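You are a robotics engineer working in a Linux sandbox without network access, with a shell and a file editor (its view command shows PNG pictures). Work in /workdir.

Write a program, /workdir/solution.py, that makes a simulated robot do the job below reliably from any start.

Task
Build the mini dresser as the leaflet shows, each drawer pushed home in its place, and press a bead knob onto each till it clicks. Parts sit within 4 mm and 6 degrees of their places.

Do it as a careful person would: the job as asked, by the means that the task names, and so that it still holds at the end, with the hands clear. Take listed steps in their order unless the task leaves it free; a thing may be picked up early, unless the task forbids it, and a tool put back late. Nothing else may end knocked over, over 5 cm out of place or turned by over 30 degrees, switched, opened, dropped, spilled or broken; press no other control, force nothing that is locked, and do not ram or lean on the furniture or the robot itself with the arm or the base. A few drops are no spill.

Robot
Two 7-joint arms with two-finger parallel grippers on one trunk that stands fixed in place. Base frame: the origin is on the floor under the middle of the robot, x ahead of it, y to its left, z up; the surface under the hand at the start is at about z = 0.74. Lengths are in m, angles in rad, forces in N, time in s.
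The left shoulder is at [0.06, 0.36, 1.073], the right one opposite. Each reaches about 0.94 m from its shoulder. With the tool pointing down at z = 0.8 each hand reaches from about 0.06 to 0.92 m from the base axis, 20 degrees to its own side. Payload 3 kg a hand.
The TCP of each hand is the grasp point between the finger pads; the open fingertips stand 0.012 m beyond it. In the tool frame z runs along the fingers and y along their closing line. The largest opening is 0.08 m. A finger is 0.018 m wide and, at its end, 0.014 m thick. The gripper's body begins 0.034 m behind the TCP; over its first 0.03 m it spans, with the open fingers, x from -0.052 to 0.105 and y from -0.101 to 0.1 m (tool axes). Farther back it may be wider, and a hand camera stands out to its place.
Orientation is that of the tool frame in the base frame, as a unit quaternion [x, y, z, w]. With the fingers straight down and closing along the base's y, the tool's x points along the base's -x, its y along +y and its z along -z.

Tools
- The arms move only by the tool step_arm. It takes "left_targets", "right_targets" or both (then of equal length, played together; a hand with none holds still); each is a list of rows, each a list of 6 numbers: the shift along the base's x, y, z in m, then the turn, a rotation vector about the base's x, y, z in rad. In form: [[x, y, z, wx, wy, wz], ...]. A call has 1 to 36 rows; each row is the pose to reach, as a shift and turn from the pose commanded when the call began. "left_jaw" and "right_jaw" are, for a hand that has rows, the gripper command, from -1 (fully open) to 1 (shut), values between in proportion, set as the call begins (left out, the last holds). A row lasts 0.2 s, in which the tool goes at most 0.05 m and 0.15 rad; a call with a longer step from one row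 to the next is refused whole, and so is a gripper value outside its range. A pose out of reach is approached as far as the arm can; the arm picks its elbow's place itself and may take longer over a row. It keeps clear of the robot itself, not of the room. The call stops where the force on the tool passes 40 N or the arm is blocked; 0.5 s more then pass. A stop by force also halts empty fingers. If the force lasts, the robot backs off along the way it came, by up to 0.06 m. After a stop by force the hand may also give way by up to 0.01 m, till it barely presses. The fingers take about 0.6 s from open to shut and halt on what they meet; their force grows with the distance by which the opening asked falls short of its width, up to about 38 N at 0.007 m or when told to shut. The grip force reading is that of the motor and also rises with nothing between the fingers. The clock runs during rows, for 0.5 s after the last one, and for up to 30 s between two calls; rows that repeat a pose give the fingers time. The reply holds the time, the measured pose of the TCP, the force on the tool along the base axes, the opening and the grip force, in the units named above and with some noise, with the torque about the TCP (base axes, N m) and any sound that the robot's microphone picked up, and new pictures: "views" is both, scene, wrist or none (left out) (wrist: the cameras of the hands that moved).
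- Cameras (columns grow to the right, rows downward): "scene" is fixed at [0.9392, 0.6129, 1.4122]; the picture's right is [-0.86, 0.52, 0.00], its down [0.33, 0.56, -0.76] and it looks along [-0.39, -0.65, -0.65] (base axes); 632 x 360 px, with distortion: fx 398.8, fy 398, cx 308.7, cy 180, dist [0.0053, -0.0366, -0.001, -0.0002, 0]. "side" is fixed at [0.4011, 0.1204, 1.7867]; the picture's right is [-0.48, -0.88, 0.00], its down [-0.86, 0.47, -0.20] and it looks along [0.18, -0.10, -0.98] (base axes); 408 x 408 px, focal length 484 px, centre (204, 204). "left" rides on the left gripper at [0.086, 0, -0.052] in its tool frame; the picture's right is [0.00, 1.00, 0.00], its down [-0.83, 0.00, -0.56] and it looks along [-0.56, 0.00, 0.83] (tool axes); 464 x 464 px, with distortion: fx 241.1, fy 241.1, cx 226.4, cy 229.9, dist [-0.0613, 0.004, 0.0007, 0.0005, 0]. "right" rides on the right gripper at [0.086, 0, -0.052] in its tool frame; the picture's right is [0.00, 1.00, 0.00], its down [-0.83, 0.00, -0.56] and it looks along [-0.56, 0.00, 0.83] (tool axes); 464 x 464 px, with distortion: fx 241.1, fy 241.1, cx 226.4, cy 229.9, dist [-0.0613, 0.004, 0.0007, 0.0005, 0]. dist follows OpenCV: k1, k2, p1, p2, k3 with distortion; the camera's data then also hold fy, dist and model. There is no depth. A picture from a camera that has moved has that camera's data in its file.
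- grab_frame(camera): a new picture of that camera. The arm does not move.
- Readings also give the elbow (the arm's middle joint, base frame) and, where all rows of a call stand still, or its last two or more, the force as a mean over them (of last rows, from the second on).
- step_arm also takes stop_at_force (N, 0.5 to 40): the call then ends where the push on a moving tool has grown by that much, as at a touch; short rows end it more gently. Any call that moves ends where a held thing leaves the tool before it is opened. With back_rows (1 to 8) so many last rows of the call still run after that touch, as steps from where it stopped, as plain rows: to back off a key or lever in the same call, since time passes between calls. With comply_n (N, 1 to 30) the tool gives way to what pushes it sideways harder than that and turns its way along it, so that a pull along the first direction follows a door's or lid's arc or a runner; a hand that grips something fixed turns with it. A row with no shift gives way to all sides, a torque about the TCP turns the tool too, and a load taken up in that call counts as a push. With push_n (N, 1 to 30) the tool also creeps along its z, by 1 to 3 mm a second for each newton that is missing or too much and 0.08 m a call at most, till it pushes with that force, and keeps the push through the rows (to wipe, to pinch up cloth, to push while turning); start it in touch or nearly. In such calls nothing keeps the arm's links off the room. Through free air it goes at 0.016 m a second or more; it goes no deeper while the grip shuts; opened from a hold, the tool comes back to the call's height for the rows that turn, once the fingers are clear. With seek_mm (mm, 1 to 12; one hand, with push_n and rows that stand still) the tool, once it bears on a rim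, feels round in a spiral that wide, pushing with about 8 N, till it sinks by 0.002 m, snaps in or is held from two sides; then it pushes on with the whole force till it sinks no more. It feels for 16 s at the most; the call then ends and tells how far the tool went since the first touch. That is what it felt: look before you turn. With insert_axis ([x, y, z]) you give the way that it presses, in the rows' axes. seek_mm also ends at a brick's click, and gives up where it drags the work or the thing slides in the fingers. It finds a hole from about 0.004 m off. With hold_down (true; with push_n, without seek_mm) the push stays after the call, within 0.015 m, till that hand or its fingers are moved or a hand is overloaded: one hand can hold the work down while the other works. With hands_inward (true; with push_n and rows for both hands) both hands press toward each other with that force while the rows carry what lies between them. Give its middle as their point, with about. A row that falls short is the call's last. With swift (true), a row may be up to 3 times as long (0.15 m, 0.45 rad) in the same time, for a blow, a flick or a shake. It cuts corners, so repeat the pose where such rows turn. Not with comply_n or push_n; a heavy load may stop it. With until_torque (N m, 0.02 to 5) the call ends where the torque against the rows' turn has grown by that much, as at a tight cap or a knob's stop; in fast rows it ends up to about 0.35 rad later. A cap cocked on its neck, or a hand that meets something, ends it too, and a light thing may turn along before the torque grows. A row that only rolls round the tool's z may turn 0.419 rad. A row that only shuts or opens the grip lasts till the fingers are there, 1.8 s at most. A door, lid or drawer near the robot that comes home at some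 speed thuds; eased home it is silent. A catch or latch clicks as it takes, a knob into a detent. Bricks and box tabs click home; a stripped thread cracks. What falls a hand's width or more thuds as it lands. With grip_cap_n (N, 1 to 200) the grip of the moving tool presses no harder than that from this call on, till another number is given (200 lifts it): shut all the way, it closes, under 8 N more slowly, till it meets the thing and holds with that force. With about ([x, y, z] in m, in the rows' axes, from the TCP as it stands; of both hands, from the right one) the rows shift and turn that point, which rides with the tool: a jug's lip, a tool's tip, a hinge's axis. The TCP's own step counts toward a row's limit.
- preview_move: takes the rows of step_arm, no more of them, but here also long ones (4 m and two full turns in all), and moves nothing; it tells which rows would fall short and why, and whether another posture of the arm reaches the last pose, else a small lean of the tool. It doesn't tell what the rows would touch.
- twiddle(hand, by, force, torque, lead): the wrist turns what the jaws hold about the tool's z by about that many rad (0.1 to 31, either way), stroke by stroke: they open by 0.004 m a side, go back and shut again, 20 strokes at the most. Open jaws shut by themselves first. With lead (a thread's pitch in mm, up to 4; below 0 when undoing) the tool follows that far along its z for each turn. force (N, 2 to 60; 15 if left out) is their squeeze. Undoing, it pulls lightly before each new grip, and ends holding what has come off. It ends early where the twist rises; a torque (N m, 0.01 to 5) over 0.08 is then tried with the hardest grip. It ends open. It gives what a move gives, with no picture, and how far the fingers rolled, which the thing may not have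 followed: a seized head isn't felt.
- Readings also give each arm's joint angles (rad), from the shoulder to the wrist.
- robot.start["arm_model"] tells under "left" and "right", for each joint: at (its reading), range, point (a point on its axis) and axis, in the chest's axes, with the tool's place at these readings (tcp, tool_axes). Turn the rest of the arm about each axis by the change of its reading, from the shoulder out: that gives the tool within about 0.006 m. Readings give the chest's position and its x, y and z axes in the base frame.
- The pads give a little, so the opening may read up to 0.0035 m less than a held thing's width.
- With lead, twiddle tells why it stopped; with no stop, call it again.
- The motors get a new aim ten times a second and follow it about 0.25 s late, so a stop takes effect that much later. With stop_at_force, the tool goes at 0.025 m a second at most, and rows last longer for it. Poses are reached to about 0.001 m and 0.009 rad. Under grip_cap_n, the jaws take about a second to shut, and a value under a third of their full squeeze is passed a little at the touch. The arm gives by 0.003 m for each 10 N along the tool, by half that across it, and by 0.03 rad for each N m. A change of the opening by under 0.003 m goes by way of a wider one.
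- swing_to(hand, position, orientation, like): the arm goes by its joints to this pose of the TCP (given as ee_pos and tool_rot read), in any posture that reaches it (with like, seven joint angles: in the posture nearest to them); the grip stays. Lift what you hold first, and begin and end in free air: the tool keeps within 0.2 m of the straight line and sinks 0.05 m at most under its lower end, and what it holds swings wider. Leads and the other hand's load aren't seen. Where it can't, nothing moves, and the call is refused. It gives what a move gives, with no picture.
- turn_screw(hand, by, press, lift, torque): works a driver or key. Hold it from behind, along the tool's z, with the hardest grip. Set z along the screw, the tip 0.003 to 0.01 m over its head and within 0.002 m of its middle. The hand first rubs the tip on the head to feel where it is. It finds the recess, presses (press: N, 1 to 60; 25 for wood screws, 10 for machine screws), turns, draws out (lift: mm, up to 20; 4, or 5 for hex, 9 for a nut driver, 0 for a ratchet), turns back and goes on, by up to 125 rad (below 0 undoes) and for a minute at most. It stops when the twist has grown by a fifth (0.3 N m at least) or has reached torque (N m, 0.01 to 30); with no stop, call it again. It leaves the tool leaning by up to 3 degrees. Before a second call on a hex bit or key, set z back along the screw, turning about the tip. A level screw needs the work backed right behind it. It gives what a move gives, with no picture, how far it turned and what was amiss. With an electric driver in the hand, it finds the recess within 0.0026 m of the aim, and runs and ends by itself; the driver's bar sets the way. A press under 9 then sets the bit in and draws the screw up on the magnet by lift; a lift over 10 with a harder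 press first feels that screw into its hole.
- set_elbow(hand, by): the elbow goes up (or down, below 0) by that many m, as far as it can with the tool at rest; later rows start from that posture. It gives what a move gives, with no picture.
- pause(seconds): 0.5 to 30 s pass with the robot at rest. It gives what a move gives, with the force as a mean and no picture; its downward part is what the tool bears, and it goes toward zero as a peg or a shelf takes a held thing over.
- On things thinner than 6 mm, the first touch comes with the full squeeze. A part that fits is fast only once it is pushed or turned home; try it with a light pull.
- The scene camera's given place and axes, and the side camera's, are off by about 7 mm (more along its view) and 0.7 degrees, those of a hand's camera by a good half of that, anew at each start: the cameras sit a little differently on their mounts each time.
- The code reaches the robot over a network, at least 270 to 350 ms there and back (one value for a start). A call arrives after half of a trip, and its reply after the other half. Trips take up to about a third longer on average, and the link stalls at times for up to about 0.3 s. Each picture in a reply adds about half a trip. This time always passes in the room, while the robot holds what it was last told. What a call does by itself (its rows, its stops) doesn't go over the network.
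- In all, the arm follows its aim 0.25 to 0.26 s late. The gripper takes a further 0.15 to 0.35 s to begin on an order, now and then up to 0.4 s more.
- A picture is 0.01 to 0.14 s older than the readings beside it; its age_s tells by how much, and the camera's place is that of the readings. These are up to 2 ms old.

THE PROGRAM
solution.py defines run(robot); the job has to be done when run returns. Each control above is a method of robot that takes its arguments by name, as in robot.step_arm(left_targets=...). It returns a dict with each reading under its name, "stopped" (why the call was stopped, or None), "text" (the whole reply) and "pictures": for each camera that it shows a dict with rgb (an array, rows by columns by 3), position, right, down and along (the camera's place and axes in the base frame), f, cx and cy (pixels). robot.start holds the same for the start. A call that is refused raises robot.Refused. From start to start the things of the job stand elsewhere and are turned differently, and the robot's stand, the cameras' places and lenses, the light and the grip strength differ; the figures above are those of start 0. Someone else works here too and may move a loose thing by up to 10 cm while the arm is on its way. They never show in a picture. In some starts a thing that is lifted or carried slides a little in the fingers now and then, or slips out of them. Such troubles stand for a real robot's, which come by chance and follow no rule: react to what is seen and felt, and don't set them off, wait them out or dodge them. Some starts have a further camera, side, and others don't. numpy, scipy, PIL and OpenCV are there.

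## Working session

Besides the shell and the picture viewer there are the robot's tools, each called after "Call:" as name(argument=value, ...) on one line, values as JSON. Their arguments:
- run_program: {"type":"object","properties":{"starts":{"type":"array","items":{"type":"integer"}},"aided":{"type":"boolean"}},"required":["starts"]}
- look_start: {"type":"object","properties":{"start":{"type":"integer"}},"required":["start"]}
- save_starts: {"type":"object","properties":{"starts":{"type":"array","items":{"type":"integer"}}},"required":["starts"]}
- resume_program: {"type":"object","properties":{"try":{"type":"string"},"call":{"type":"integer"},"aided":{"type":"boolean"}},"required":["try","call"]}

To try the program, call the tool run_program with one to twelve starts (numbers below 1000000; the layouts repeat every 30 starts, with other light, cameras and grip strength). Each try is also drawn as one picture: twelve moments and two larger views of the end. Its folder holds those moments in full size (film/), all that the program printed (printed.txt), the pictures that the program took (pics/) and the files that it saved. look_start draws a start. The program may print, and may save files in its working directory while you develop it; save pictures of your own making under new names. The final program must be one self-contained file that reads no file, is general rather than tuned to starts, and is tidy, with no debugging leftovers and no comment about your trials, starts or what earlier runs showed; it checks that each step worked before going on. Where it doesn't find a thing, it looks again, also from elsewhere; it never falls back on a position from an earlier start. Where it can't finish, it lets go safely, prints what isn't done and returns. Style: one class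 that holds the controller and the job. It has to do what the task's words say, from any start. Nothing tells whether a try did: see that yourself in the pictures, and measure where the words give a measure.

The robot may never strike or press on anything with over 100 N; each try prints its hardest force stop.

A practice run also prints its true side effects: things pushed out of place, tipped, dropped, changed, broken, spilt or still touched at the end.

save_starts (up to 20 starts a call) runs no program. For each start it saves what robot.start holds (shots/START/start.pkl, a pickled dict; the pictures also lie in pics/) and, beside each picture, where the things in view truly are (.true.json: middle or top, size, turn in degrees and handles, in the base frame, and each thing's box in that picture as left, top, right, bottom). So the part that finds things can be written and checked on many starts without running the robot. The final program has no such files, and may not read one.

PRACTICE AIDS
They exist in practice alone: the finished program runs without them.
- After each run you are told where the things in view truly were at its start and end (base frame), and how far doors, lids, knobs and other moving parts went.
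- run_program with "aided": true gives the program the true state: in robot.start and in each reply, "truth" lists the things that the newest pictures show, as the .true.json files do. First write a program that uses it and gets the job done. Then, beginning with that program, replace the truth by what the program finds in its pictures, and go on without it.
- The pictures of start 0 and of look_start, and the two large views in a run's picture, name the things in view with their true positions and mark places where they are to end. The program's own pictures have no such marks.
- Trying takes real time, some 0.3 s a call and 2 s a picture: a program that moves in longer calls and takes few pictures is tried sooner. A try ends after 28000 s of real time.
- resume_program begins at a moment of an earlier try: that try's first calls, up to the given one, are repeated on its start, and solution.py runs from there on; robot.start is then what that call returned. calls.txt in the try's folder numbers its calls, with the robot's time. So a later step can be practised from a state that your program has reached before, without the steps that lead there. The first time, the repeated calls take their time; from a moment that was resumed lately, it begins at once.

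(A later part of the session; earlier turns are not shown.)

```bash
cd /workdir/w; cat src/c_fit.py
```

```text
# ---------------------------------------------------------------- finding and measuring

# Doubt about the pose of a flat part that may lie propped up on something.
PROPPED = (5, 5, 8, 6, 6, 4)


def refine(item, views, others, spread, reaches=(6, 3, 1.5, 1.5)):
    """Moves a thing onto its edges in the pictures; spread is its doubt in mm and degrees along its own axes.

    Returns the share of its visible edges that were found in place.
    """
    spread = spread * UNITS
    prior, guess, support = item.pose, np.zeros(6), 0.0
    for reach in reaches:
        found = [find_edges(view, item, others, reach) for view in views]

        def misfit(change):
            pose = prior @ twist(change)
            return np.concatenate([((project(view, apply(pose, local)) - pixels) * normals).sum(1)
                                   for view, (local, pixels, normals, _) in zip(views, found)])

        guess = solve(misfit, spread, guess, max(0.35, reach / 5))
        item.pose = prior @ twist(guess)
        support = (np.abs(misfit(guess)) < 0.8).sum() / max(sum(edges[3] for edges in found), 12)
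    return support


def paint_mask(view, paint):
    """True where a picture shows this paint."""
    if paint not in view.masks:
        a, b = view.chroma[..., 0], view.chroma[..., 1]
        light = np.clip(view.rgb.max(2), 0, 255).astype(np.uint8)
        if paint == 'white':
            mask = np.linalg.norm(view.chroma - CHROMA['white'], axis=2) < 0.14
        elif paint == 'brown':
            mask = (light < 0.57 * view.level) & (a > b + 0.02) & (a > 0.15) & (b > -0.08) & (a < 0.58)
        else:
            hues = np.array([np.arctan2(*CHROMA[name][::-1]) for name in PAINTS[2:8]])
            mask = np.cos(np.arctan2(b, a)[..., None] - hues).argmax(2) == PAINTS.index(paint) - 2
            mask &= np.hypot(a, b) > (0.53 if paint in ('yellow', 'orange') else 0.35)
            if paint == 'yellow':
                mask &= light > 0.55 * cv2.dilate(light, np.ones((7, 7)))
        view.masks[paint] = mask
    return view.masks[paint]


def overlap(item, view, others):
    """How well a thing accounts for its paint in the picture, from 0 to 1."""
    corners = project(view, apply(item.pose, item.corners))
    low, high = corners.min(0), corners.max(0)
    margin = 0.1 * (high - low).max()
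    low, high = np.maximum(low - margin, 0).astype(int), np.minimum(high + margin, view.size).astype(int)
    if (high - low < 5).any():
        return 0.0
    step = int(np.sqrt((high - low).prod() / 1500)) + 1
    pixels = np.mgrid[low[0]:high[0]:step, low[1]:high[1]:step].reshape(2, -1).T
    hit = cast([item] + others + view.blind, view.camera[:3, 3], sight(view, pixels))
    due = (hit.index == 0) & (hit.paint == PAINTS.index(item.paint))
    seen = paint_mask(view, item.paint)[pixels[:, 1], pixels[:, 0]] & (hit.index <= 0)
    return (due & seen).sum() / max((due | seen).sum(), 30)


def halves(view, pixels, floor):
    """Splits a patch in which two things may touch."""
    flat = on_level(view, pixels, floor)[:, :2]
    flat -= flat.mean(0)
    first = flat @ np.linalg.eigh(flat.T @ flat)[1][:, 1] > 0
    for _ in range(8):
        one, other = flat[first].mean(0), flat[~first].mean(0)
        first = (flat - (one + other) / 2) @ (one - other) > 0
    return [pixels[first], pixels[~first]]


def patches(view, paint, others, floor):
    """Pixels of each patch of a paint that the other things do not account for."""
    labels = cv2.connectedComponents(paint_mask(view, paint).astype(np.uint8), connectivity=4)[1]
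    for label in 1 + np.flatnonzero(np.bincount(labels.ravel())[1:] > 25):
        whole = np.argwhere(labels == label)[:, ::-1]
        for pixels in [whole] + (halves(view, whole, floor) if paint == 'yellow' else []):
            hit = cast(others + view.blind, view.camera[:3, 3], sight(view, pixels[::len(pixels) // 100 + 1]))
            on_yellow = (hit.paint == PAINTS.index('yellow')) & (paint == 'white')
            if ((hit.index < 0) | on_yellow).mean() > 0.4:
                yield pixels


def standing_guesses(item, view, pixels, floor):
    """Poses of a panel on edge whose top edge bounds a patch."""
    foot = view.camera[:2, 3]
    flat = (on_level(view, pixels, floor + 2 * item.rest * MM)[:, :2] - foot).astype(np.float32)
    hull = cv2.approxPolyDP(cv2.convexHull(flat), 4 * MM, True)[:, 0]
    a, b = max(zip(hull, np.roll(hull, -1, 0)), key=lambda side: np.linalg.det(side))
    along = unit(b - a)
    middle = foot + (a + b) / 2 + 3 * MM * along[::-1] * [1, -1]
    if abs(np.linalg.norm(b - a) / np.ptp(item.corners[:, 0]) - 1) > 0.25:
        return []
    along *= np.sign(along @ item.seat[:2, 0])
    return [at(*middle / MM, floor / MM + item.rest, np.arctan2(along[1], along[0]) / DEG)]


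def lying_guesses(item, view, pixels, floor):
    """Poses of a thing at rest, one for each turn, whose outline is centred on a patch."""
    def middle(points):
        hull = cv2.moments(cv2.convexHull(points.astype(np.float32)))
        return on_level(view, np.array([hull['m10'], hull['m01']]) / (hull['m00'] + 1e-9), level)[0], hull['m00']

    level = floor + item.rest * MM
    centre, area = middle(pixels)
    guesses = []
    for yaw in range(-180, 180, 10):
        pose = moved(at(yaw=yaw), centre)
        drawn, due = middle(project(view, apply(pose, item.corners)))
        if 0.45 < area / (due + 1) < 1.5:
            guesses.append(moved(pose, centre - drawn))
    return guesses


def propped_guesses(item, view, pixels):
    """Poses of a flat rectangular part, at any slope, whose corners lie on those of a patch."""
    rays = sight(view, cv2.convexHull(pixels)) @ view.camera[:3, :3]
    hull = cv2.approxPolyDP((rays[:, :2] / rays[:, 2:]).astype(np.float32), 0.005, True)[:, 0]
    if len(hull) < 4:
        return []
    starts = np.c_[hull, np.ones(len(hull))]
    ends = np.roll(starts, -1, 0)
    sides = np.cross(starts, ends)[np.sort(np.linalg.norm(ends - starts, axis=1).argsort()[-4:])]
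    corners = np.cross(sides, np.roll(sides, 1, 0))
    face = item.corners.max(0) * [(1, 1, 0), (1, -1, 0), (-1, -1, 0), (-1, 1, 0)]
    guesses = []
    for turn in 0, 1:
        flat = np.roll(corners[:, :2] / (corners[:, 2:] + 1e-12), turn, 0).copy()
        _, turns, shifts, _ = cv2.solvePnPGeneric(face, flat, np.eye(3), None, flags=cv2.SOLVEPNP_IPPE)
        guesses += [view.camera @ twist(np.r_[shift, turn].ravel()) for turn, shift in zip(turns, shifts)]
    return [pose for pose in guesses if pose[2, 2] > 0.4]


def spot(item, view, others, floor, allowed=lambda position: True):
    """Searches a whole picture for a thing at rest. Returns a score from 0 to 1 and the best pose."""
    trial, found = copy(item), [(0.0, None)]
    standing, fallen_shelf = item.paint == 'purple', item.paint == 'white' and item.handled

    def rated(pose):
        trial.pose = pose
        return overlap(trial, view, others)

    for pixels in patches(view, item.paint, others, floor):
        guesses = (standing_guesses if standing else lying_guesses)(item, view, pixels, floor)
        if guesses and allowed(guesses[0][:3, 3]):
            guess = max(guesses, key=rated)
            for yaw in [0] if standing else range(0, 360, 45 if item.paint == 'brown' else 180):
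                if rated(guess @ at(yaw=yaw)) > 0.3:
                    support = refine(trial, [view], others, (8, 8, 1, 0, 0, 15), (10, 5, 2.5, 1.5))
                    if item.name == 'top' or fallen_shelf:
                        support = refine(trial, [view], others, PROPPED, (8, 5, 2.5, 1.5, 1.5))
                    found.append((support * rated(trial.pose), trial.pose))
        for guess in propped_guesses(item, view, pixels) if fallen_shelf else ():
            if allowed(guess[:3, 3]) and 0 < guess[2, 3] - floor < 0.07 and rated(guess) > 0.7:
                score = refine(trial, [view], others, PROPPED, (8, 5, 2.5, 1.5, 1.5)) * rated(trial.pose)
                if score > 0.72:
                    found.append((score - 0.05, trial.pose))
    return max(found, key=lambda pair: pair[0])


def calibrate(views, plinth):
    """Fits the camera's error on its mount together with the plinth's place. Returns the error and the support."""
    spread = np.r_[(4, 4, 7, 0.8, 0.8, 0.8) * UNITS, (20, 20, 0, 0, 0, 5) * UNITS]
    prior, guess = plinth.pose, np.zeros(12)
    for reach in 16, 8, 4, 2, 1.5:
        found = [find_edges(view, plinth, [], reach) for view in views]

        def misfit(change):
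            mount, pose = twist(change[:6]), prior @ twist(change[6:])
            return np.concatenate([((project(view, apply(pose, local), view.given @ mount) - pixels) * normals).sum(1)
                                   for view, (local, pixels, normals, _) in zip(views, found)])

        guess = solve(misfit, spread, guess, max(0.3, reach / 5))
        plinth.pose = prior @ twist(guess[6:])
        for view in views:
            view.camera = view.given @ twist(guess[:6])
    return twist(guess[:6]), (np.abs(misfit(guess)) < 0.8).sum() / max(sum(edges[3] for edges in found), 12)


def shade(view, pose, points):
    """Mean brightness at points given in mm in a thing's frame."""
    pixels = project(view, apply(pose, np.array(points) * MM)).astype(np.float32)
    return cv2.remap(view.rgb, pixels[None], None, cv2.INTER_LINEAR, borderMode=cv2.BORDER_REPLICATE).mean()
```

```bash
cd /workdir/w; sed -n 1,430p src/d_robot.py
```

```text
# ---------------------------------------------------------------- the robot

BOARD_HEIGHT = 0.748
ATTEMPTS = 12
FOUND = 0.3
FRONT = (-180, 40)
KNOB_GRIP = tool(-7.7, 0, 9.2, *FRONT)
HANDOVERS = (-160, 0), (-185, 0), (-170, -50), (-170, 50)


class DresserBuilder:
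    """The left hand assembles. The right hand watches it and passes it the parts that lie on the right.

    A step that goes wrong raises RuntimeError and is begun again from what the cameras then show.
    """

    def __init__(self, robot):
        self.robot = robot
        self.kit = make_kit()
        self.plinth = self.kit['plinth']
        self.built, self.racks, self.clicked = [], [], False
        self.left, self.right = self.hands = [
            SimpleNamespace(name=name, side=side, mount=np.eye(4), bias=np.zeros(3), load=None)
            for name, side in (('left', 1), ('right', -1))]
        self.read(robot.start)
        for hand in self.hands:
            shift = offset(hand.pose @ MOUNT, develop(robot.start['pictures'][hand.name]).given)[:3]
            hand.lens = MOUNT @ at(*shift * (np.abs(shift) > 2))
            self.view(hand, robot.start)
            hand.aim = hand.pose

    # ------------------------------------------------------------ moving

    def read(self, reply):
        self.text = reply['text']
        if 'snap' in self.text or 'pop' in self.text:
            self.clicked = self.text.rfind('snap') > self.text.rfind('pop')
        for hand in self.hands:
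            turn = Rotation.from_quat(reply[f'{hand.name}_tool_rot']).as_matrix()
            hand.force = np.array(reply[f'{hand.name}_wrist_force'])
            hand.opening = reply[f'{hand.name}_gripper_width'] / MM
            self.update(hand, frame(reply[f'{hand.name}_ee_pos'] + hand.bias, turn))

    @staticmethod
    def update(hand, pose):
        hand.pose = pose
        if hand.load:
            hand.load.pose = pose @ hand.hold

    @staticmethod
    def route(hand, poses, pace, eased=True):
        """Poses that lead through the given ones, at most pace mm and a fifth as many degrees apart."""
        stops, path = [coordinates(pose, -70 * hand.side) for pose in poses], []
        for start, end in zip(stops, stops[1:]):
            rows = max(np.linalg.norm(end[:3] - start[:3]) / pace, np.abs(end[3:] - start[3:]).sum() / 8)
            if rows > 0.001:
                share = np.linspace(0, 1, int(rows * (1.5 if eased else 1)) + 2)[1:]
                share = share * share * (3 - 2 * share) if eased else share
                path += [tool(*(start + part * (end - start))) for part in share]
        return path or poses[-1:]

    def play(self, hand, path, **options):
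        """Sends a path to the arm and keeps track of the commanded pose. Returns whether it ended at a touch."""
        while path:
            rows = list(takewhile(lambda row: np.linalg.norm(row[3:]) < 2.8, (gap(hand.aim, p) for p in path[:36])))
            reply = self.robot.step_arm(**{f'{hand.name}_targets': [row.tolist() for row in rows]}, **options)
            self.read(reply)
            touched, reached = 'changed by as much as was asked' in self.text, path[len(rows) - 1]
            astray = bool(reply['stopped']) or (apart(reached, hand.pose) > (5, 3)).any()
            if touched:
                line = unit(rows[-1][:3])
                hand.aim = moved(hand.aim, line * (line @ gap(hand.aim, hand.pose)[:3]))
            elif astray:
                hand.aim = hand.pose
                self.mark('short', hand.name, self.text)  #DBG
            else:
                hand.aim, path = reached, path[len(rows):]
                if np.linalg.norm(hand.force) < 2 and np.abs(rows[-1][:3]).max() > 3 * MM:
                    hand.aim = stepped(hand.aim, gap(hand.aim, hand.pose) / 4)
            self.mark('aim', hand.name, hand.aim, hand.pose, touched)  #DBG
            if hand.load and (hand.opening < hand.width - 2.5 or 'left the tool' in self.text):
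                part, hand.load = hand.load, None
                part.loose = True
                self.read(self.robot.pause(seconds=1))
                raise RuntimeError(f'the {part.name} slipped out of the fingers')
            if reply['stopped'] and not touched:
                raise RuntimeError(f'the {hand.name} arm was stopped')
            if touched or astray:
                return touched
        return False

    def move(self, hand, *poses, pace=45, **options):
        return self.play(hand, self.route(hand, [hand.aim, *poses], pace), **options)

    def feel(self, hand, goal, force, pace):
        """Goes straight towards a pose, pace mm a row, till the given force is met."""
        return self.play(hand, self.route(hand, [hand.aim, goal], pace, eased=False), stop_at_force=force)

    def trim(self, hand, goal):
        """Gently closes the measured gap to a pose near by."""
        for _ in range(2):
            if ((apart(hand.pose, goal) < (0.6, 0.3)).all()
                    or self.feel(hand, stepped(hand.aim, gap(hand.pose, goal)), 4, 1.2)):
                return

    def creep(self, goal, force, dip=0):
        """Pushes the left hand in short steps, giving way to what presses from the side.

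        It pushes towards the dresser's back, or downward with a dip of 90 degrees.
        Returns whether it got to the goal, or a knob clicked, before the push passed the given force.
        """
        hand, axes = self.left, (self.plinth.pose @ at(pitch=dip))[:3, :3]
        for _ in range(30):
            way, felt = gap(hand.pose, goal)[:3] @ axes / MM, hand.force @ axes
            self.mark('creep', way, felt)  #DBG
            if way[0] < 0.4 or self.clicked:
                return True
            if felt[0] < -force:
                break
            aside = np.where(np.abs(felt) > 1.5, 0.12 * felt, 0.6 * way)
            self.play(hand, [moved(hand.aim, axes @ np.clip([way[0], *aside[1:]], -0.8, 0.8) * MM)] * 2)
        return False

    @staticmethod
    def jaw(hand, opening):
        return {} if opening is None else {f'{hand.name}_jaw': 1 - opening / 40}

    def open(self, hand, opening):
        """Sets the fingers' opening in mm; 0 grips."""
        hand.load = None
        self.play(hand, [hand.aim] * 2, **self.jaw(hand, opening))

    @staticmethod
    def body(hand, pose=None, opening=0):
        shape = copy(hand_shape(round(max(opening, hand.opening) if pose is None else opening)))
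        shape.pose = hand.pose if pose is None else pose
        return shape

    def around(self, *parts):
        """The located parts other than these."""
        return [other for other in self.kit.values()
                if other.pose is not None and not other.loose and not any(other is part for part in parts)]

    def room(self, hand, pose, opening, ignore=None):
        """Clearance in mm of the hand and its load at a pose."""
        movers = [self.body(hand, pose, opening)]
        if hand.load:
            movers.append(copy(hand.load))
            movers[1].pose = pose @ hand.hold
        things = self.around(hand.load, ignore) + self.racks + [self.body(self.right if hand is self.left else self.left)]
        lowest = min(apply(mover.pose, mover.corners)[:, 2].min() for mover in movers)
        return min(clearance(movers, things), lowest - self.floor() + 8 * MM) / MM

    def travel(self, hand, goal, opening=None, **options):
        """Goes to a pose by the lowest way that is free. Returns whether it ended at a touch."""
        if (apart(hand.aim, goal) < 1).all() and (opening is None or abs(opening - hand.opening) < 2):
            return False
        widest = max(hand.opening, opening or 0)
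        first, last = self.room(hand, hand.aim, widest), self.room(hand, goal, widest)
        start, end = (coordinates(pose, -70 * hand.side) for pose in (hand.aim, goal))
        ways = [[goal]]
        for height in max(start[2], end[2]) + np.array([0, 25, 55, 95, 140]):
            up, over = (tool(*stop[:2], height, *stop[3:]) for stop in (start, end))
            turn = (start[3:] + end[3:]) / 2
            ways += [[up, *corner, over, goal] for corner in (
                [], [tool(start[0], end[1], height, *turn)], [tool(end[0], start[1], height, *turn)])]
        for wanted, way in product((min(last, 9), min(first, last, 2)), ways):
            if all(self.room(hand, pose, widest) + 1 > min(wanted, first + apart(hand.aim, pose)[0] / 4)
                   for pose in self.route(hand, [hand.aim, *way], 12, False)):
                return self.move(hand, *way, **self.jaw(hand, opening), **options)
        raise RuntimeError(f'the {hand.name} hand has no free way')

    def reaches(self, hand, *poses):
        rows = np.array([gap(hand.aim, pose) for pose in self.route(hand, [hand.aim, *poses], 45, False)[::-4][::-1]])
        for before, row in zip(rows, rows[1:]):
            if np.linalg.norm(row[3:] - before[3:]) > np.pi:
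                row[3:] -= 2 * np.pi * unit(row[3:])
        try:
            return 'fall short' not in self.robot.preview_move(**{f'{hand.name}_targets': rows.tolist()})['text']
        except self.robot.Refused:
            return False

    def can_work(self, hand, goal, opening, part):
        """Whether the hand can come down to a pose at a part."""
        return (abs(coordinates(goal, -70 * hand.side)[3] + 70 * hand.side) < 165 and goal[2, 2] < -0.7
                and all(self.room(hand, raised(goal, height), opening, part) > 3 for height in (0, 20, 40, 65))
                and self.reaches(hand, raised(goal, 65), goal))

    # ------------------------------------------------------------ looking

    def floor(self):
        return BOARD_HEIGHT if self.plinth.pose is None else self.plinth.pose[2, 3] - self.plinth.rest * MM

    def site(self, x, y, z):
        """A point given in mm from the middle of the plinth's upper face."""
        return apply(self.plinth.pose, np.array([x, y, z]) * MM)

    def suited(self, near, far):
        """A value between those that suit a plinth near to the robot and one far from it."""
        return np.interp(self.plinth.pose[0, 3], (0.54, 0.7), (near, far))

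    def seat(self, part):
        return self.plinth.pose @ part.seat

    def on_board(self, position):
        x, y, _ = apply(inverse(self.plinth.pose), position) / MM
        return -330 < x < 95 and abs(y) < 480

    def view(self, hand, reply):
        view = develop(reply['pictures'][hand.name])
        view.camera = view.given @ hand.mount
        pose = view.given @ inverse(hand.lens)
        hand.bias = hand.bias + gap(hand.pose, pose)[:3]
        self.update(hand, pose)
        view.blind = [self.body(other) for other in self.hands]
        self.seen = getattr(self, 'seen', 0) + 1; view.number = self.seen; self.mark('view', view.number, hand.name, view.camera, [(h.pose, h.opening) for h in self.hands])  #DBG
        return view

    def look(self, hand, goal=None, opening=None):
        if goal is not None:
            self.travel(hand, goal, opening)
        return self.view(hand, self.robot.grab_frame(camera=hand.name))

    def fit(self, part, views, spread, reaches=(6, 3, 1.5, 1.5), least=FOUND):
        """Measures a part that is about where it is thought to be. Returns a score, 0 if it is not seen there."""
        before, others = part.pose, self.around(part)
        score = refine(part, views, others, spread, reaches) * max(overlap(part, view, others) for view in views)
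        self.note('fit', part, before, score, views)  #DBG
        if score < least:
            part.pose, score = before, 0
        return score

    def register(self, view):
        """Measures the plinth anew; what is built on it goes along."""
        before = self.plinth.pose
        if self.fit(self.plinth, [view], (1, 1, 0, 0, 0, 0.5), (4, 2, 1.5)):
            for part in map(self.kit.get, self.built):
                part.pose = self.plinth.pose @ inverse(before) @ part.pose

    def watch(self):
        """Pictures from both hands, the right one's brought into line with the left one's by the plinth."""
        near, far = self.look(self.left), self.look(self.right)
        self.register(near)
        plinth = copy(self.plinth)
        if refine(plinth, [far], self.around(self.plinth), (1, 1, 1, 0, 0, 0), (4, 2, 1.5)) > FOUND:
            far.camera = moved(far.camera, gap(plinth.pose, self.plinth.pose)[:3])
        self.mark('anchor', far.number, far.camera)  #DBG
        return [near, far]

    def spot(self, part, view):
        """Searches a picture for a part at rest. Returns whether it was found."""
        others = self.around(part)
        levels = [self.floor()] + ([self.site(0, 0, 96)[2]] if part.name == 'top' and part.handled else [])
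        score, pose = max((spot(part, view, others, level, self.on_board) for level in levels),
                          key=lambda pair: pair[0])
        if score > 1.4 * FOUND:
            before = part.pose  #DBG
            part.pose, part.loose, part.oriented = pose, False, part.paint != 'brown'
            self.note('spot', part, before, score, [view])  #DBG
        return score > 1.4 * FOUND

    def search(self, hand, parts, outlooks=()):
        """Looks over the hand's half of the board till the parts are found."""
        sweep = [viewpoint(self.site(x, y * hand.side, 0), distance, yaw * hand.side, -10) for x, y, distance, yaw in (
            (-130, 60, 280, 0), (-60, 270, 270, 0), (-60, 180, 250, -40), (-130, -90, 240, -30), (-170, 250, 240, 0))]
        for part in parts:
            part.loose = True
        for outlook in [*outlooks, *sweep]:
            view = self.look(hand, outlook, 80)
            parts = [part for part in parts if not self.spot(part, view)]
            if not parts:
                return
        raise RuntimeError('could not find the ' + ', '.join(part.name for part in parts))

    def survey(self):
        """Finds the plinth, feels its height, and measures on it each hand camera's true place."""
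        for x, y in (420, 0), (480, 0), (380, 60), (440, -100):
            posts = {'left': tool(x, 330 + y, 1080, -15), 'right': tool(x + 30, y - 280, 1070, 28)}
            views = {hand.name: self.look(hand, posts[hand.name], 80) for hand in self.hands}
            score, pose = max((spot(self.plinth, view, [], BOARD_HEIGHT) for view in views.values()),
                              key=lambda pair: pair[0])
            if score > 1.5 * FOUND:
                break
        else:
            raise RuntimeError('could not find the plinth')
        self.plinth.pose = pose @ at(yaw=0 if pose[0, 0] > 0 else 180)
        self.travel(self.right, self.plinth.pose @ tool(-38, 0, 35))
        if not self.feel(self.right, self.plinth.pose @ tool(-38, 0, -5), 3, 1.3):
            raise RuntimeError('could not feel the plinth')
        self.plinth.pose[2, 3] = self.right.pose[2, 3] - 12 * MM
        self.move(self.right, raised(self.right.aim, 50))
        lean, back = self.suited(0, 14), self.suited(-20, -5)
        for hand in self.right, self.left:
            rounds = [views[hand.name]] + [
                self.look(hand, viewpoint(self.site(0, 0, 0), distance, yaw * hand.side, tilt))
                for distance, yaw, tilt in ((270, 0, back), (255, 45, lean), (225, 0, lean), (255, -90, 0))]
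            hand.mount, support = calibrate(rounds, self.plinth)
            self.note('cal', self.plinth, None, support, rounds); self.mark('mount', hand.name, hand.mount)  #DBG
            if support < 0.4:
                raise RuntimeError(f'the {hand.name} camera could not be calibrated')
            if hand is self.right:
                self.park()

    def find_carcass(self):
        """Finds the panels, shelves and top. The uprights stand in their racks in the order in which they go in."""
        parts = [self.kit[name] for name in ('top', 'back panel', 'left panel', 'middle panel', 'right panel',
                                             'right shelf', 'left shelf')]
        self.search(self.left, parts, [viewpoint(self.site(*point), *stand) for point, stand in (
            ((0, 130, 20), (230, 0, 0)), ((-20, 220, 20), (260, -35, -10)), ((-20, 200, 20), (260, 35, -5)))])
        uprights, shelves = parts[2:5], parts[5:]
        for part, pose in zip(uprights, sorted((part.pose for part in uprights), key=lambda pose: -pose[1, 3])):
            part.pose = pose
        for part, pose in zip(shelves, sorted((part.pose for part in shelves), key=lambda pose: pose[0, 3])):
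            part.pose = part.stand = pose
        self.racks = [rack_under(part) for part in parts[1:]]

    # ------------------------------------------------------------ handling

    def locate(self, hand, part):
        """Measures a part from above before it is gripped; searches for it if it is no longer there."""
        view = self.look(hand)
        play = {'brown': (5, 5, 0, 0, 0, 8), 'purple': (4, 3, 0.3, 1, 0.2, 2),
                'yellow': PROPPED}.get(part.paint, (5, 5, 1, 0.5, 0.5, 5))
        least = 0.75 if part.paint == 'white' and part.handled else 0.5
        if not (self.fit(part, [view], play, least=least) or self.spot(part, view) or self.fit(part, [view], play)):
            part.loose = True
            if hand is self.left and part.paint not in ('yellow', 'white', 'purple'):
                raise RuntimeError(f'the {part.name} is not where it was put')
            self.search(hand, [part], [viewpoint(part.pose[:3, 3], 260, 0, -10)])
        elif part.paint == 'brown':
            self.orient_knob(part, view)

    def choose_grip(self, hand, part, grips):
        """The first grip that is free and within reach: the tool's pose, the width and the opening for it.

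        Grips whose fingertips may meet something come later, and those that have failed come last.
        """
        options = []
        for slack, (grip, width, opening) in product((0, 8), grips(part)):
            goal = part.pose @ grip
            lowest = apply(goal, hand_shape(opening).corners)[:, 2].min()
            options.append((raised(goal, max((self.floor() - lowest) / MM + 1.5, 0)), width, opening, slack))
        options.sort(key=lambda option: sum(apart(option[0], miss)[0] < 6 for miss in part.misses))
        for goal, width, opening, slack in options:
            if self.can_work(hand, raised(goal, slack), opening, part):
                return goal, width, opening
        raise RuntimeError(f'the {part.name} lies where it cannot be gripped')

    def pick(self, hand, part, grips, lift, stand_off=np.eye(4)):
        """Grips a part and lifts it. The grips are a function of the part, as its pose may change."""
        if hand.load is part:
            return
        if part.loose:
            self.search(hand, [part], [viewpoint(part.pose[:3, 3], 260, 0, -10)])
        goal, width, opening = self.choose_grip(hand, part, grips)
        for _ in range(6):
            self.travel(hand, raised(goal, 65) @ stand_off, opening)
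            self.locate(hand, part)
            before, (goal, width, opening) = goal, self.choose_grip(hand, part, grips)
            if (apart(before, goal) < (10, 10)).all():
                break
        else:
            raise RuntimeError(f'the {part.name} does not stay in one place')
        self.move(hand, raised(goal, 45))
        self.move(hand, raised(goal, 5), pace=7, stop_at_force=4)
        self.trim(hand, goal)
        if apart(hand.pose, goal)[0] < 8:
            self.open(hand, 0)
        if abs(hand.opening - width) > 3:
            part.misses.append(goal)
            self.open(hand, opening)
            self.move(hand, raised(hand.aim, 60))
            raise RuntimeError(f'the fingers did not close on the {part.name}')
        self.take(hand, part, goal, opening)
        self.move(hand, raised(hand.aim, lift), pace=12)

    @staticmethod
    def take(hand, part, goal, opening):
        """Notes how a part sits in the fingers, which were sent to a goal and have centred it between them."""
        miss = offset(hand.pose, goal)
        hand.hold = hand.grip = at(miss[0], 0, miss[2]) @ inverse(goal) @ part.pose
        hand.load, hand.width, hand.source, hand.clear = part, hand.opening, part.pose, opening
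        part.handled = True

    def turn_model(self, hand):
        """Takes the load to be the other way round."""
        hand.hold, hand.grip, hand.source = (pose @ at(yaw=180) for pose in (hand.hold, hand.grip, hand.source))
        self.update(hand, hand.pose)

    def gauge(self, hand, views):
        """Measures how the load sits in the fingers. Returns how far it has slid, in mm and degrees."""
        part = hand.load
        across = np.abs(hand.hold[1, :3]) > 0.7
        spread = np.array({'brown': (2, 0.3, 0.4, 0, 1, 0.5), 'purple': (5, 0.7, 5, 0.7, 5, 0)}.get(
            part.paint, np.r_[np.where(across, 0.7, 5), np.where(across, 5, 0.7)]))
        fits = []
        for turn, drop in [(0, 0)] if part.paint == 'brown' else product((0, 9, -9), (0, 8, 16, 26)):
            part.pose = raised(hand.pose @ at(pitch=turn) @ hand.hold, -drop)
            score = self.fit(part, views, spread, (10, 5, 2.5, 1.5))
            if score and (turn or drop):
                score = 0.88 * self.fit(part, views, spread, (5, 2.5, 1.5))
            fits.append((score, part.pose))
            if score > 0.64:
                break
        score, part.pose = max(fits, key=lambda pair: pair[0])
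        if not (score or self.fit(part, views, 3 * spread, (24, 12, 6, 3, 1.5))):
            raise RuntimeError(f'the {part.name} is not seen in the fingers')
        hand.hold = inverse(hand.pose) @ part.pose
        self.mark('slid', part.name, offset(hand.grip, hand.hold))  #DBG
        return apart(hand.grip, hand.hold)

    @staticmethod
    def bearing(hand, pose):
        """The tool pose that puts the load at a pose."""
        return pose @ inverse(hand.hold)

    def lower(self, target, height, pace):
        """Lowers the left hand's load from a height onto a pose. Returns whether it got there; if not, lifts it."""
        hand = self.left
        self.move(hand, self.bearing(hand, raised(target, height)), pace=15)
        self.trim(hand, self.bearing(hand, raised(target, height)))
        for _ in range(3):
            self.feel(hand, raised(hand.aim, offset(hand.load.pose, target)[2] - 2), 4, pace)
            self.mark('lower', hand.load.name, offset(target, hand.load.pose), hand.force)  #DBG
            short = offset(target, hand.load.pose)[2]
            if short < 2:
                return True
            if not self.creep(raised(hand.pose, -min(short, 4)), 7, 90):
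```

```bash
cd /workdir/w; sed -n 431,862p src/d_robot.py
```

```text
                break
        self.move(hand, self.bearing(hand, raised(target, height + 4)), pace=10)
        return False

    def release(self, hand, lift=50):
        self.open(hand, hand.clear)
        self.move(hand, raised(hand.aim, lift), pace=25)

    def back_off(self, opening):
        """Lets go at the dresser's front and draws the left hand straight back."""
        self.open(self.left, opening)
        self.move(self.left, moved(self.left.aim, -30 * MM * self.plinth.pose[:3, 0]), pace=15)

    def set_down(self, hand, target, height=22):
        """Puts the load down gently from a height, on whatever it meets first."""
        part = hand.load
        self.travel(hand, self.bearing(hand, raised(target, height)))
        if not self.feel(hand, self.bearing(hand, raised(target, 5)), 3, 3):
            self.feel(hand, self.bearing(hand, raised(target, -2)), 3, 1.3)
        self.release(hand)
        part.pose = target

    def confirm(self, part, views, play):
        """Checks that a part sits in its place; play is the freedom that it has there."""
        if not (self.fit(part, views, play, (2.5, 1.5, 1.5), 0.6 * FOUND) or self.fit(part, views, play)):
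            part.loose, part.doubted = part.doubted, True
            raise RuntimeError(f'the {part.name} is not seen in its place')
        if (apart(self.seat(part), part.pose) > (3, 4)).any():
            raise RuntimeError(f'the {part.name} is not home')

    # ------------------------------------------------------------ the steps

    @staticmethod
    def nudges(step):
        """Offsets to try in turn, in two directions."""
        return step * np.array([(0, 0), (0, 0), (0, 1), (0, -1), (-1, 0), (1, 0), (-1, 1), (-1, -1), (1, 1), (1, -1),
                                (-2, 0), (2, 0), (0, 2), (0, -2)])

    def park(self):
        self.travel(self.right, self.plinth.pose @ tool(self.suited(-40, -130), -300, 190))

    def stand_guard(self):
        """Puts the right hand where its camera sees the dresser from the side."""
        self.travel(self.right, viewpoint(self.site(0, 0, 45), 410, self.suited(72, 55), self.suited(27, 33)), 80)

    def carry_panel(self, pose):
        """Carries a panel slowly and just clear of the racks and the plinth, so that it has no way to fall."""
        hand = self.left
        for rise in 2, 6, 10, 15:
            if not self.travel(hand, self.bearing(hand, pose), stop_at_force=3):
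                return
            self.gauge(hand, self.watch())
            pose = raised(pose, rise)
            self.move(hand, self.bearing(hand, moved(pose, gap(pose, hand.load.pose)[:3] * (1, 1, 0))), pace=8)
        raise RuntimeError(f'something is in the way of the {hand.load.name}')

    def stand_panel(self, part):
        hand = self.left
        grips = ([tool(self.suited(25, 42), 0, 35, 180, self.suited(0, -10))] if part.name == 'back panel'
                 else [tool(-12, 0, 35, 0, tilt) for tilt in (self.suited(6, 14), 0)])
        self.stand_guard()
        self.pick(hand, part, lambda _: [(grip, 5, 24) for grip in grips], 24, at(y=-30))
        self.carry_panel(self.seat(part) @ at(x=-14, z=20))
        for shift in self.nudges(0.9):
            self.gauge(hand, self.watch())
            if self.lower(self.seat(part) @ at(*shift), 18, 2):
                self.release(hand, 55)
                return self.confirm(part, self.watch(), (1.5, 1, 1, 1.5, 1, 1))
        raise RuntimeError(f'the {part.name} does not go into its groove')

    def bay(self, part, views):
        """A shelf's or drawer's seat, centred between the two uprights as they stand."""
        seat, sway = self.seat(part), []
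        for name in 'middle panel', 'left panel' if part.seat[1, 3] > 0 else 'right panel':
            panel = self.kit[name]
            self.fit(panel, views, (0.5, 0.7, 0, 0.7, 0, 0.4), (3, 1.5, 1.5))
            front = np.array([-40 * MM, 0, part.seat[2, 3] - panel.seat[2, 3]])
            sway.append(apply(inverse(self.seat(panel)) @ panel.pose, front)[1] / MM)
        self.mark('sway', part.name, sway)  #DBG
        return seat @ at(y=np.clip(np.mean(sway), -2, 2))

    def entered(self, part):
        """Whether a shelf or drawer already lies in its bay, short of home."""
        x, y, z, *turn = offset(self.seat(part), part.pose)
        return self.left.load is not part and not part.loose and x > -42 and max(abs(y), abs(z), *np.abs(turn)) < 5

    def shelf_grips(self, part):
        """Grips at an end, the far one first if the shelf is close to the robot; then others, to pick it up at all."""
        yaws = (0, 180) if (part.pose[0, 0] > 0) == (part.pose[0, 3] > 0.49) else (180, 0)
        slope = abs(part.pose[2, 1])
        grips = [at(yaw=yaw) @ tool(-37.5, 0, 4, 0, tilt) for yaw in yaws for tilt in (14, 11, 8)]
        grips = [grip for grip in grips if slope < 0.05 and (part.pose @ grip)[2, 3] > self.floor() + 12 * MM]
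        heading = at(yaw=np.arctan2(-part.pose[0, 1], part.pose[1, 1]) / DEG)
        grips += [inverse(part.pose) @ moved(heading @ tool(0, 0, 4 - 27 * slope, yaw, tilt), apply(part.pose, x * X))
                  for tilt in (0, 25, -25) for x in np.array([0, -16, 16, -30, 30]) * MM for yaw in yaws]
        return [(grip, 54 * np.sqrt(1 - slope ** 2) + 5 * slope, 66) for grip in grips]

    def enter_shelf(self, part):
        hand = self.left
        self.pick(hand, part, self.shelf_grips, 15)
        if hand.hold[0, 0] > 0:
            self.turn_model(hand)
        if (apart(part.pose @ tool(-37.5, 0, 4, 0, 11), hand.pose) > 6).any():
            x, y, _ = apply(inverse(self.plinth.pose) @ part.pose, part.corners).T / MM
            clear = moved(hand.aim, -max(x.max() + 58, 0) * (np.abs(y).min() < 70) * MM * self.plinth.pose[:3, 0])
            self.move(hand, clear, raised(clear, 30), pace=12)
            self.set_down(hand, part.stand @ at(yaw=0 if part.stand[:3, 0] @ part.pose[:3, 0] > 0 else 180))
            raise RuntimeError(f'the {part.name} had to be laid down for a better grip')
        self.stand_guard()
        self.travel(hand, self.bearing(hand, self.seat(part) @ at(x=-100, z=4)))
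        for dz, dy in self.nudges(1.2):
            views = self.watch()
            self.gauge(hand, views)
            bay = self.bay(part, views) @ at(0, dy, 2.5 + dz)
            self.move(hand, self.bearing(hand, bay @ at(x=-88)), pace=10)
            self.feel(hand, self.bearing(hand, bay @ at(x=-22)), 4, 4)
            self.mark('enter', part.name, offset(self.seat(part), part.pose), hand.force)  #DBG
            if offset(bay, part.pose)[0] > -25:
                self.move(hand, raised(hand.aim, -1.7 - dz), pace=1.5)
                return self.back_off(68)
            self.move(hand, self.bearing(hand, bay @ at(x=-100)), pace=15)
        raise RuntimeError(f'the {part.name} does not go onto its rails')

    def slide_shelf(self, part):
        hand = self.left
        if not self.entered(part):
            self.enter_shelf(part)
        self.travel(hand, self.seat(part) @ tool(-95, 0, 7.5, 0, 22), 10)
        self.move(hand, self.seat(part) @ tool(-59, 0, 7.5, 0, 22), pace=7, stop_at_force=4)
        self.creep(self.seat(part) @ tool(-55.3, 0, 7.5, 0, 22), 2)
        self.move(hand, self.seat(part) @ tool(-100, 0, 25, 0, 22), pace=25)
        part.pose = self.seat(part)
        self.confirm(part, self.watch(), (3, 0.7, 0.5, 0.5, 0.5, 1))

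    def top_grips(self, part):
        grips = [(tool(0, 0, 20, yaw), 13 if yaw % 180 else 44, 36 if yaw % 180 else 68) for yaw in (0, 90, 180, 270)]
        return sorted(grips, key=lambda grip: abs(coordinates(part.pose @ grip[0], -70)[3] + 60) - 2 * grip[1])

    def orient_top(self, part):
        """Shows the top's underside to the right camera, to learn on which side its back groove runs."""
        hand = self.left
        yaw = coordinates(hand.aim, -70)[3]
        for lean in 38, 50:
            self.travel(hand, self.plinth.pose @ tool(-145, 25, 75, np.clip(90 * round(yaw / 90), -180, 0), 0, -lean))
            view = self.look(self.right)
            self.fit(part, [view], (5, 5, 5, 2, 2, 2))
            back, front = (shade(view, part.pose, [(x + dx, y, -6) for dx in (-1.5, 0, 1.5)
                                                   for y in (-40, -30, -20, 20, 30, 40)]) for x in (41.5, -41.5))
            self.mark('under', back, front)  #DBG
            if min(back, front) < 0.85 * max(back, front):
                break
        else:
            raise RuntimeError('the grooves under the top are not seen')
        if back > front:
            self.turn_model(hand)

    def panel_tops(self, views):
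        """The top's seat, centred on the panels' upper edges as they stand."""
        shifts = []
        for panel in self.parts('panel'):
            self.fit(panel, views, (0.7, 0.7, 0.3, 1, 0.5, 0.4), (4, 2, 1.5))
            edge = panel.rest * MM * Z
            shifts.append((apply(panel.pose, edge) - apply(self.seat(panel), edge))[:2])
        self.mark('tops', np.array(shifts) / MM)  #DBG
        return moved(self.seat(self.kit['top']), np.r_[(np.min(shifts, 0) + np.max(shifts, 0)) / 2, 0])

    def fit_top(self, part):
        hand = self.left
        self.travel(self.right, viewpoint(self.site(-145, 10, 60), 330, self.suited(105, 85), 45), 80)
        self.pick(hand, part, self.top_grips, 25)
        self.orient_top(part)
        self.stand_guard()
        self.travel(hand, self.bearing(hand, self.seat(part) @ at(z=30)))
        for shift in self.nudges(1.0):
            views = self.watch()
            self.gauge(hand, views)
            if self.lower(self.panel_tops(views) @ at(*shift), 12, 1.2):
                self.release(hand, 50)
                return self.confirm(part, self.watch(), (2, 2, 1.5, 1.5, 1.5, 1.5))
        raise RuntimeError('the top does not go onto the panels')

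    def orient_knob(self, part, view):
        """Turns a bead's model so that its hole is at the right end, if the picture shows an end well."""
        eye = unit(offset(part.pose, view.camera)[:3])
        if abs(eye[0]) > 0.45:
            ring = [(8.5 * np.sign(eye[0]), np.cos(angle), np.sin(angle)) for angle in np.arange(8) * 45 * DEG]
            inner, outer = (shade(view, part.pose, np.array(ring) * (1, radius, radius)) for radius in (0.8, 3.8))
            self.mark('hole', part.name, inner / outer, eye[0])  #DBG
            if (inner < 0.6 * outer) != (eye[0] > 0):
                part.pose = part.pose @ at(yaw=180)
                self.fit(part, [view], (2, 2, 0, 0, 0, 3))
            part.oriented = True

    def stand_by(self):
        """Puts the left hand beside the dresser, leaning towards its front."""
        hand = self.left
        if abs(coordinates(hand.aim, -70)[3] - FRONT[0]) > 60 or coordinates(hand.aim, -70)[4] < 20:
            self.travel(hand, self.plinth.pose @ tool(-110, 30, 205, FRONT[0]))
            self.travel(hand, self.plinth.pose @ tool(-110, 30, 190, *FRONT))
        self.travel(hand, self.plinth.pose @ at(self.suited(-40, -100), 290, 130, 22) @ tool(0, 0, 0, *FRONT))

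    def loose_grips(self, part):
        """The right hand's grips on a drawer or a bead, those that need the least leaning and turning first."""
        if part.paint == 'brown':
            grips = [(tool(2, 0, 6.5, yaw), 16, 40) for yaw in (0, 180)]
            grips += [(tool(0, 0, 6.5, yaw), 17, 40) for yaw in (90, -90) if part.oriented]
            skew = offset(part.pose, self.plinth.pose)[5]
            last = [(tool(0, 0, 6.5, skew + yaw), 18.5, 40) for yaw in (0, 90, -90)]
        else:
            grips = [(tool(0, 0, 4, yaw), 52, 76) for yaw in (0, 180)]
            grips += [(tool(-35, 0, 17, yaw), 5, 26) for yaw in (90, -90)]
            last = [(tool(*wall, yaw + turn), 3, 22) for turn in (0, 180)
                    for *wall, yaw in ((44, 0, 10, -90), (5, 24.5, 10, 0), (5, -24.5, 10, 0))]

        def turning(grip):
            now, then = (abs(coordinates(pose @ grip[0], 70)[3] - 15) for pose in (part.pose, self.plinth.pose))
            return max(now, then) if part.oriented else now

        leans = self.suited(-14, 0), 18, 29, -28, -42
        return [(grip @ at(pitch=-lean), *rest) for choice in (grips, last) for lean in leans
                for grip, *rest in sorted(choice, key=turning)]

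    def shift(self, target, part):
        self.stand_by()
        self.pick(self.right, part, self.loose_grips, 12)
        self.set_down(self.right, target, 12)

    def make_way(self, part):
        """Moves a drawer that stands in front of this one aside, so that none is carried over another."""
        for other in self.parts('drawer') if not part.handled else ():
            x, y, _ = gap(part.pose, other.pose)[:3] / MM
            aside = copy(other)
            aside.pose = moved(other.pose, -90 * MM * Y)
            if x < -60 and abs(y) < 55 and clearance([aside], self.around(other)) > 15 * MM:
                self.attempt(partial(self.shift, aside.pose), other)

    def pass_over(self, part):
        """The right hand brings a part in front of the dresser and, if it can, turns it straight."""
        hand = self.right
        self.stand_by()
        self.pick(hand, part, self.loose_grips, 14, at(x=30 if part.paint == 'brown' else 0))
        for yaw in 0, 90, -90, 180:
            spots = [self.plinth.pose @ at(x, y, part.rest - self.plinth.rest, yaw) for x, y in HANDOVERS]
            for spot in sorted(spots, key=lambda spot: -min(self.room(hand, self.bearing(hand, spot), 80), 15)):
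                if self.can_work(hand, self.bearing(hand, spot), hand.clear, part):
                    self.set_down(hand, spot)
                    return self.park()
        raise RuntimeError(f'there is no free place for the {part.name}')

    def enter_drawer(self, part):
        hand = self.left
        self.pass_over(part)
        self.pick(hand, part, lambda _: [(tool(-35, 0, 4, *FRONT), 54, 80)], 15)
        self.travel(hand, self.bearing(hand, self.seat(part) @ at(x=-112, z=3)))
        for dz, dy in self.nudges(1.0):
            view = self.look(hand)
            self.register(view)
            if (self.gauge(hand, [view]) > (9, 9)).any():
                raise RuntimeError(f'the {part.name} has slid in the fingers')
            bay = self.bay(part, [view]) @ at(0, dy, 2.4 + dz)
            self.move(hand, self.bearing(hand, bay @ at(x=-96)), pace=10)
            self.feel(hand, self.bearing(hand, bay @ at(x=-22)), 4, 4)
            self.mark('enter', part.name, offset(self.seat(part), part.pose), hand.force)  #DBG
            if offset(bay, part.pose)[0] > -30:
                self.back_off(68)
                return bay @ at(0, -dy, -2.4 - dz)
            self.move(hand, self.bearing(hand, bay @ at(x=-112)), pace=15)
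        raise RuntimeError(f'the {part.name} does not go into its bay')

    def face(self, part):
        """A picture of the dresser's front, around a part's place."""
        view = self.look(self.left, moved(self.plinth.pose @ tool(-150, 0, 10, *FRONT), part.seat[:3, 3] * (0, 1, 0.8)))
        self.register(view)
        return view

    def insert_drawer(self, part):
        """Slides a drawer in by its front plate, then steers it home by its peg."""
        hand = self.left
        bay = self.bay(part, [self.face(part)]) if self.entered(part) else self.enter_drawer(part)
        pinch = tool(-52.5, 0, 3.3, *FRONT)
        self.travel(hand, bay @ at(-34) @ pinch, 16)
        self.move(hand, bay @ at(-11) @ pinch, pace=6, stop_at_force=4)
        self.creep(bay @ at(-8) @ pinch, 2.5)
        self.open(hand, 0)
        bay = raised(bay, gap(bay @ pinch, hand.pose)[2] / MM + 0.3)
        for dy in 0, 0.6, -0.6, 1.2, -1.2, 0, 1.8, -1.8:
            self.creep(bay @ at(-0.3, dy) @ pinch, 2.5)
            reached = hand.pose @ inverse(pinch)
            self.mark('home', part.name, dy, offset(bay, reached), hand.force, hand.opening)  #DBG
            if offset(bay, reached)[0] > -2:
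                break
            self.move(hand, moved(hand.aim, -3 * MM * bay[:3, 0]), pace=1.5)
        self.back_off(14)
        part.pose = self.seat(part) @ at(offset(bay, reached)[0])
        self.confirm(part, [self.face(part)], (2, 0.7, 0.3, 0.3, 0.5, 1))

    def thread_knob(self, part):
        """Fetches a bead and feels for the peg with its hole. Returns the bead's place on the peg."""
        hand, drawer = self.left, self.kit[part.name.replace('knob', 'drawer')]
        self.pass_over(part)
        self.pick(hand, part, lambda _: [(KNOB_GRIP, 16, 40)] if part.oriented else [], 12)
        for count, (dz, dy) in enumerate(self.nudges(0.8)):
            if count % 5 == 0:
                self.travel(hand, self.bearing(hand, self.seat(part) @ at(x=-75)))
                view = self.look(hand)
                self.register(view)
                self.fit(drawer, [view], (1.5, 1, 0.1, 0, 0, 0.7), (4, 2, 1.5))
                if (self.gauge(hand, [view]) > (3, 8)).any():
                    raise RuntimeError(f'the {part.name} has slid in the fingers')
            peg = self.seat(part) @ at(0, offset(self.seat(part), drawer.pose @ at(x=-44))[1] + dy, dz)
            self.move(hand, self.bearing(hand, peg @ at(x=-10.5)), pace=15)
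            if self.creep(self.bearing(hand, peg @ at(x=-3)), 2.5):
                return peg
            self.mark('peg', part.name, offset(self.seat(part), part.pose), (dy, dz), hand.force, self.clicked)  #DBG
            self.move(hand, moved(hand.aim, offset(part.pose, peg @ at(x=-11))[0] * MM * peg[:3, 0]), pace=3)
        self.move(hand, self.bearing(hand, self.seat(part) @ at(x=-40)), pace=20)
        raise RuntimeError(f'the {part.name} does not go onto its peg')

    def regrip_knob(self, part):
        """Takes hold of a bead that already sits on its peg, and pushes it and the drawer back to their places."""
        hand = self.left
        self.fit(part, [self.face(part)], (5, 0.7, 0.3, 0, 0.5, 1), (12, 6, 3, 1.5))
        goal = part.pose @ KNOB_GRIP
        self.travel(hand, moved(goal, -25 * MM * part.pose[:3, 0]), 22)
        self.move(hand, moved(goal, -4 * MM * part.pose[:3, 0]), pace=4, stop_at_force=3)
        self.trim(hand, goal)
        self.open(hand, 0)
        if abs(hand.opening - 16) > 3:
            part.loose = True
            self.back_off(21)
            raise RuntimeError(f'the {part.name} is not on its peg')
        self.take(hand, part, goal, 21)
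        clicked, self.clicked = self.clicked, False
        self.creep(self.bearing(hand, self.seat(part)), 5)
        self.clicked |= clicked

    def press_knob(self, part):
        """Presses a bead onto its peg, a little harder each time, till it clicks."""
        hand = self.left
        if self.entered(part):
            self.regrip_knob(part)
            peg = self.seat(part)
        else:
            self.clicked = False
            peg = self.thread_knob(part)
        for force, (dz, dy) in zip((5, 7, 7, 9, 9, 11), self.nudges(0.6)):
            self.creep(self.bearing(hand, peg @ at(8, dy, dz)), force)
            self.mark('peg', part.name, offset(self.seat(part), part.pose), (dy, dz), hand.force, self.clicked)  #DBG
            if self.clicked:
                break
            self.move(hand, moved(hand.aim, -2 * MM * peg[:3, 0]), pace=2)
        self.trim(hand, self.bearing(hand, part.pose @ at(y=offset(part.pose, self.seat(part))[1])))
        self.back_off(21)
        part.pose = self.seat(part)
        if not self.clicked:
            raise RuntimeError(f'the {part.name} has not clicked')
        self.confirm(part, [self.face(part)], (3, 0.7, 0.3, 0, 0.5, 1))

    # ------------------------------------------------------------ the job

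    def attempt(self, step, part):
        """Runs a step till it works. Returns whether it did."""
        for count in range(ATTEMPTS):
            try:
                self.mark('step', part.name, count)  #DBG
                step(part)
                return True
            except (RuntimeError, self.robot.Refused) as setback:
                print(f'{part.name}: {setback}')
                self.mark('setback', part.name, str(setback))  #DBG
                self.let_go(count == ATTEMPTS - 1 or 'top' in self.built)
        return False

    def add(self, step, part):
        """Builds a part in, unless that is done. Returns whether it is in its place."""
        if part.name not in self.built and self.attempt(step, part):
            self.built.append(part.name)
        return part.name in self.built

    def let_go(self, unload):
        """Frees the hands after a setback; a load goes back to where it was taken from."""
        for hand in self.hands:
            with suppress(RuntimeError, self.robot.Refused):
                if hand.load and unload:
                    self.set_down(hand, hand.source, 60)

    def parts(self, kind):
        return [part for part in self.kit.values() if part.name.endswith(kind)]

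    def assemble(self):
        self.survey()
        self.find_carcass()
        for step, kind in (self.stand_panel, 'panel'), (self.slide_shelf, 'shelf'), (self.fit_top, 'top'):
            for part in self.parts(kind):
                if not self.add(step, part):
                    return
        self.stand_by()
        self.search(self.right, self.parts('drawer') + self.parts('knob'),
                    [viewpoint(self.site(*point), distance, 0, -12) for point, distance in (
                        ((-55, -240, 0), 260), ((-40, -335, -10), 190), ((-110, -335, -10), 190))])
        for part in 2 * self.parts('drawer'):
            self.make_way(part)
            self.add(self.insert_drawer, part)
        for part, drawer in 2 * list(zip(self.parts('knob'), self.parts('drawer'))):
            if drawer.name in self.built:
                self.add(self.press_knob, part)

    def run(self):
        try:
            self.assemble()
        except (RuntimeError, self.robot.Refused) as setback:
            print(setback)
        for hand in self.hands if self.plinth.pose is not None else ():
            with suppress(RuntimeError, self.robot.Refused):
                turn = coordinates(hand.aim, -70 * hand.side)[3:]
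                self.travel(hand, self.plinth.pose @ tool(self.suited(-40, -110), 280 * hand.side, 190, *turn))
        missing = [name for name in list(self.kit)[1:] if name not in self.built]
        print('Not done: ' + ', '.join(missing) if missing else 'The dresser is built.')

    def mark(self, *what):  #DBG
        self.robot.mark(*what)  #DBG

    def note(self, kind, part, before, score, views):  #DBG
        self.mark(kind, part.name, before, part.pose, score, [view.number for view in views], {other.name: other.pose for other in self.around()})  #DBG


def run(robot):
    robot = _Rec(robot)  #DBG
    try: DresserBuilder(robot).run()  #DBG
    finally: robot.save()  #DBG
    return  #DBG
    DresserBuilder(robot).run()
```

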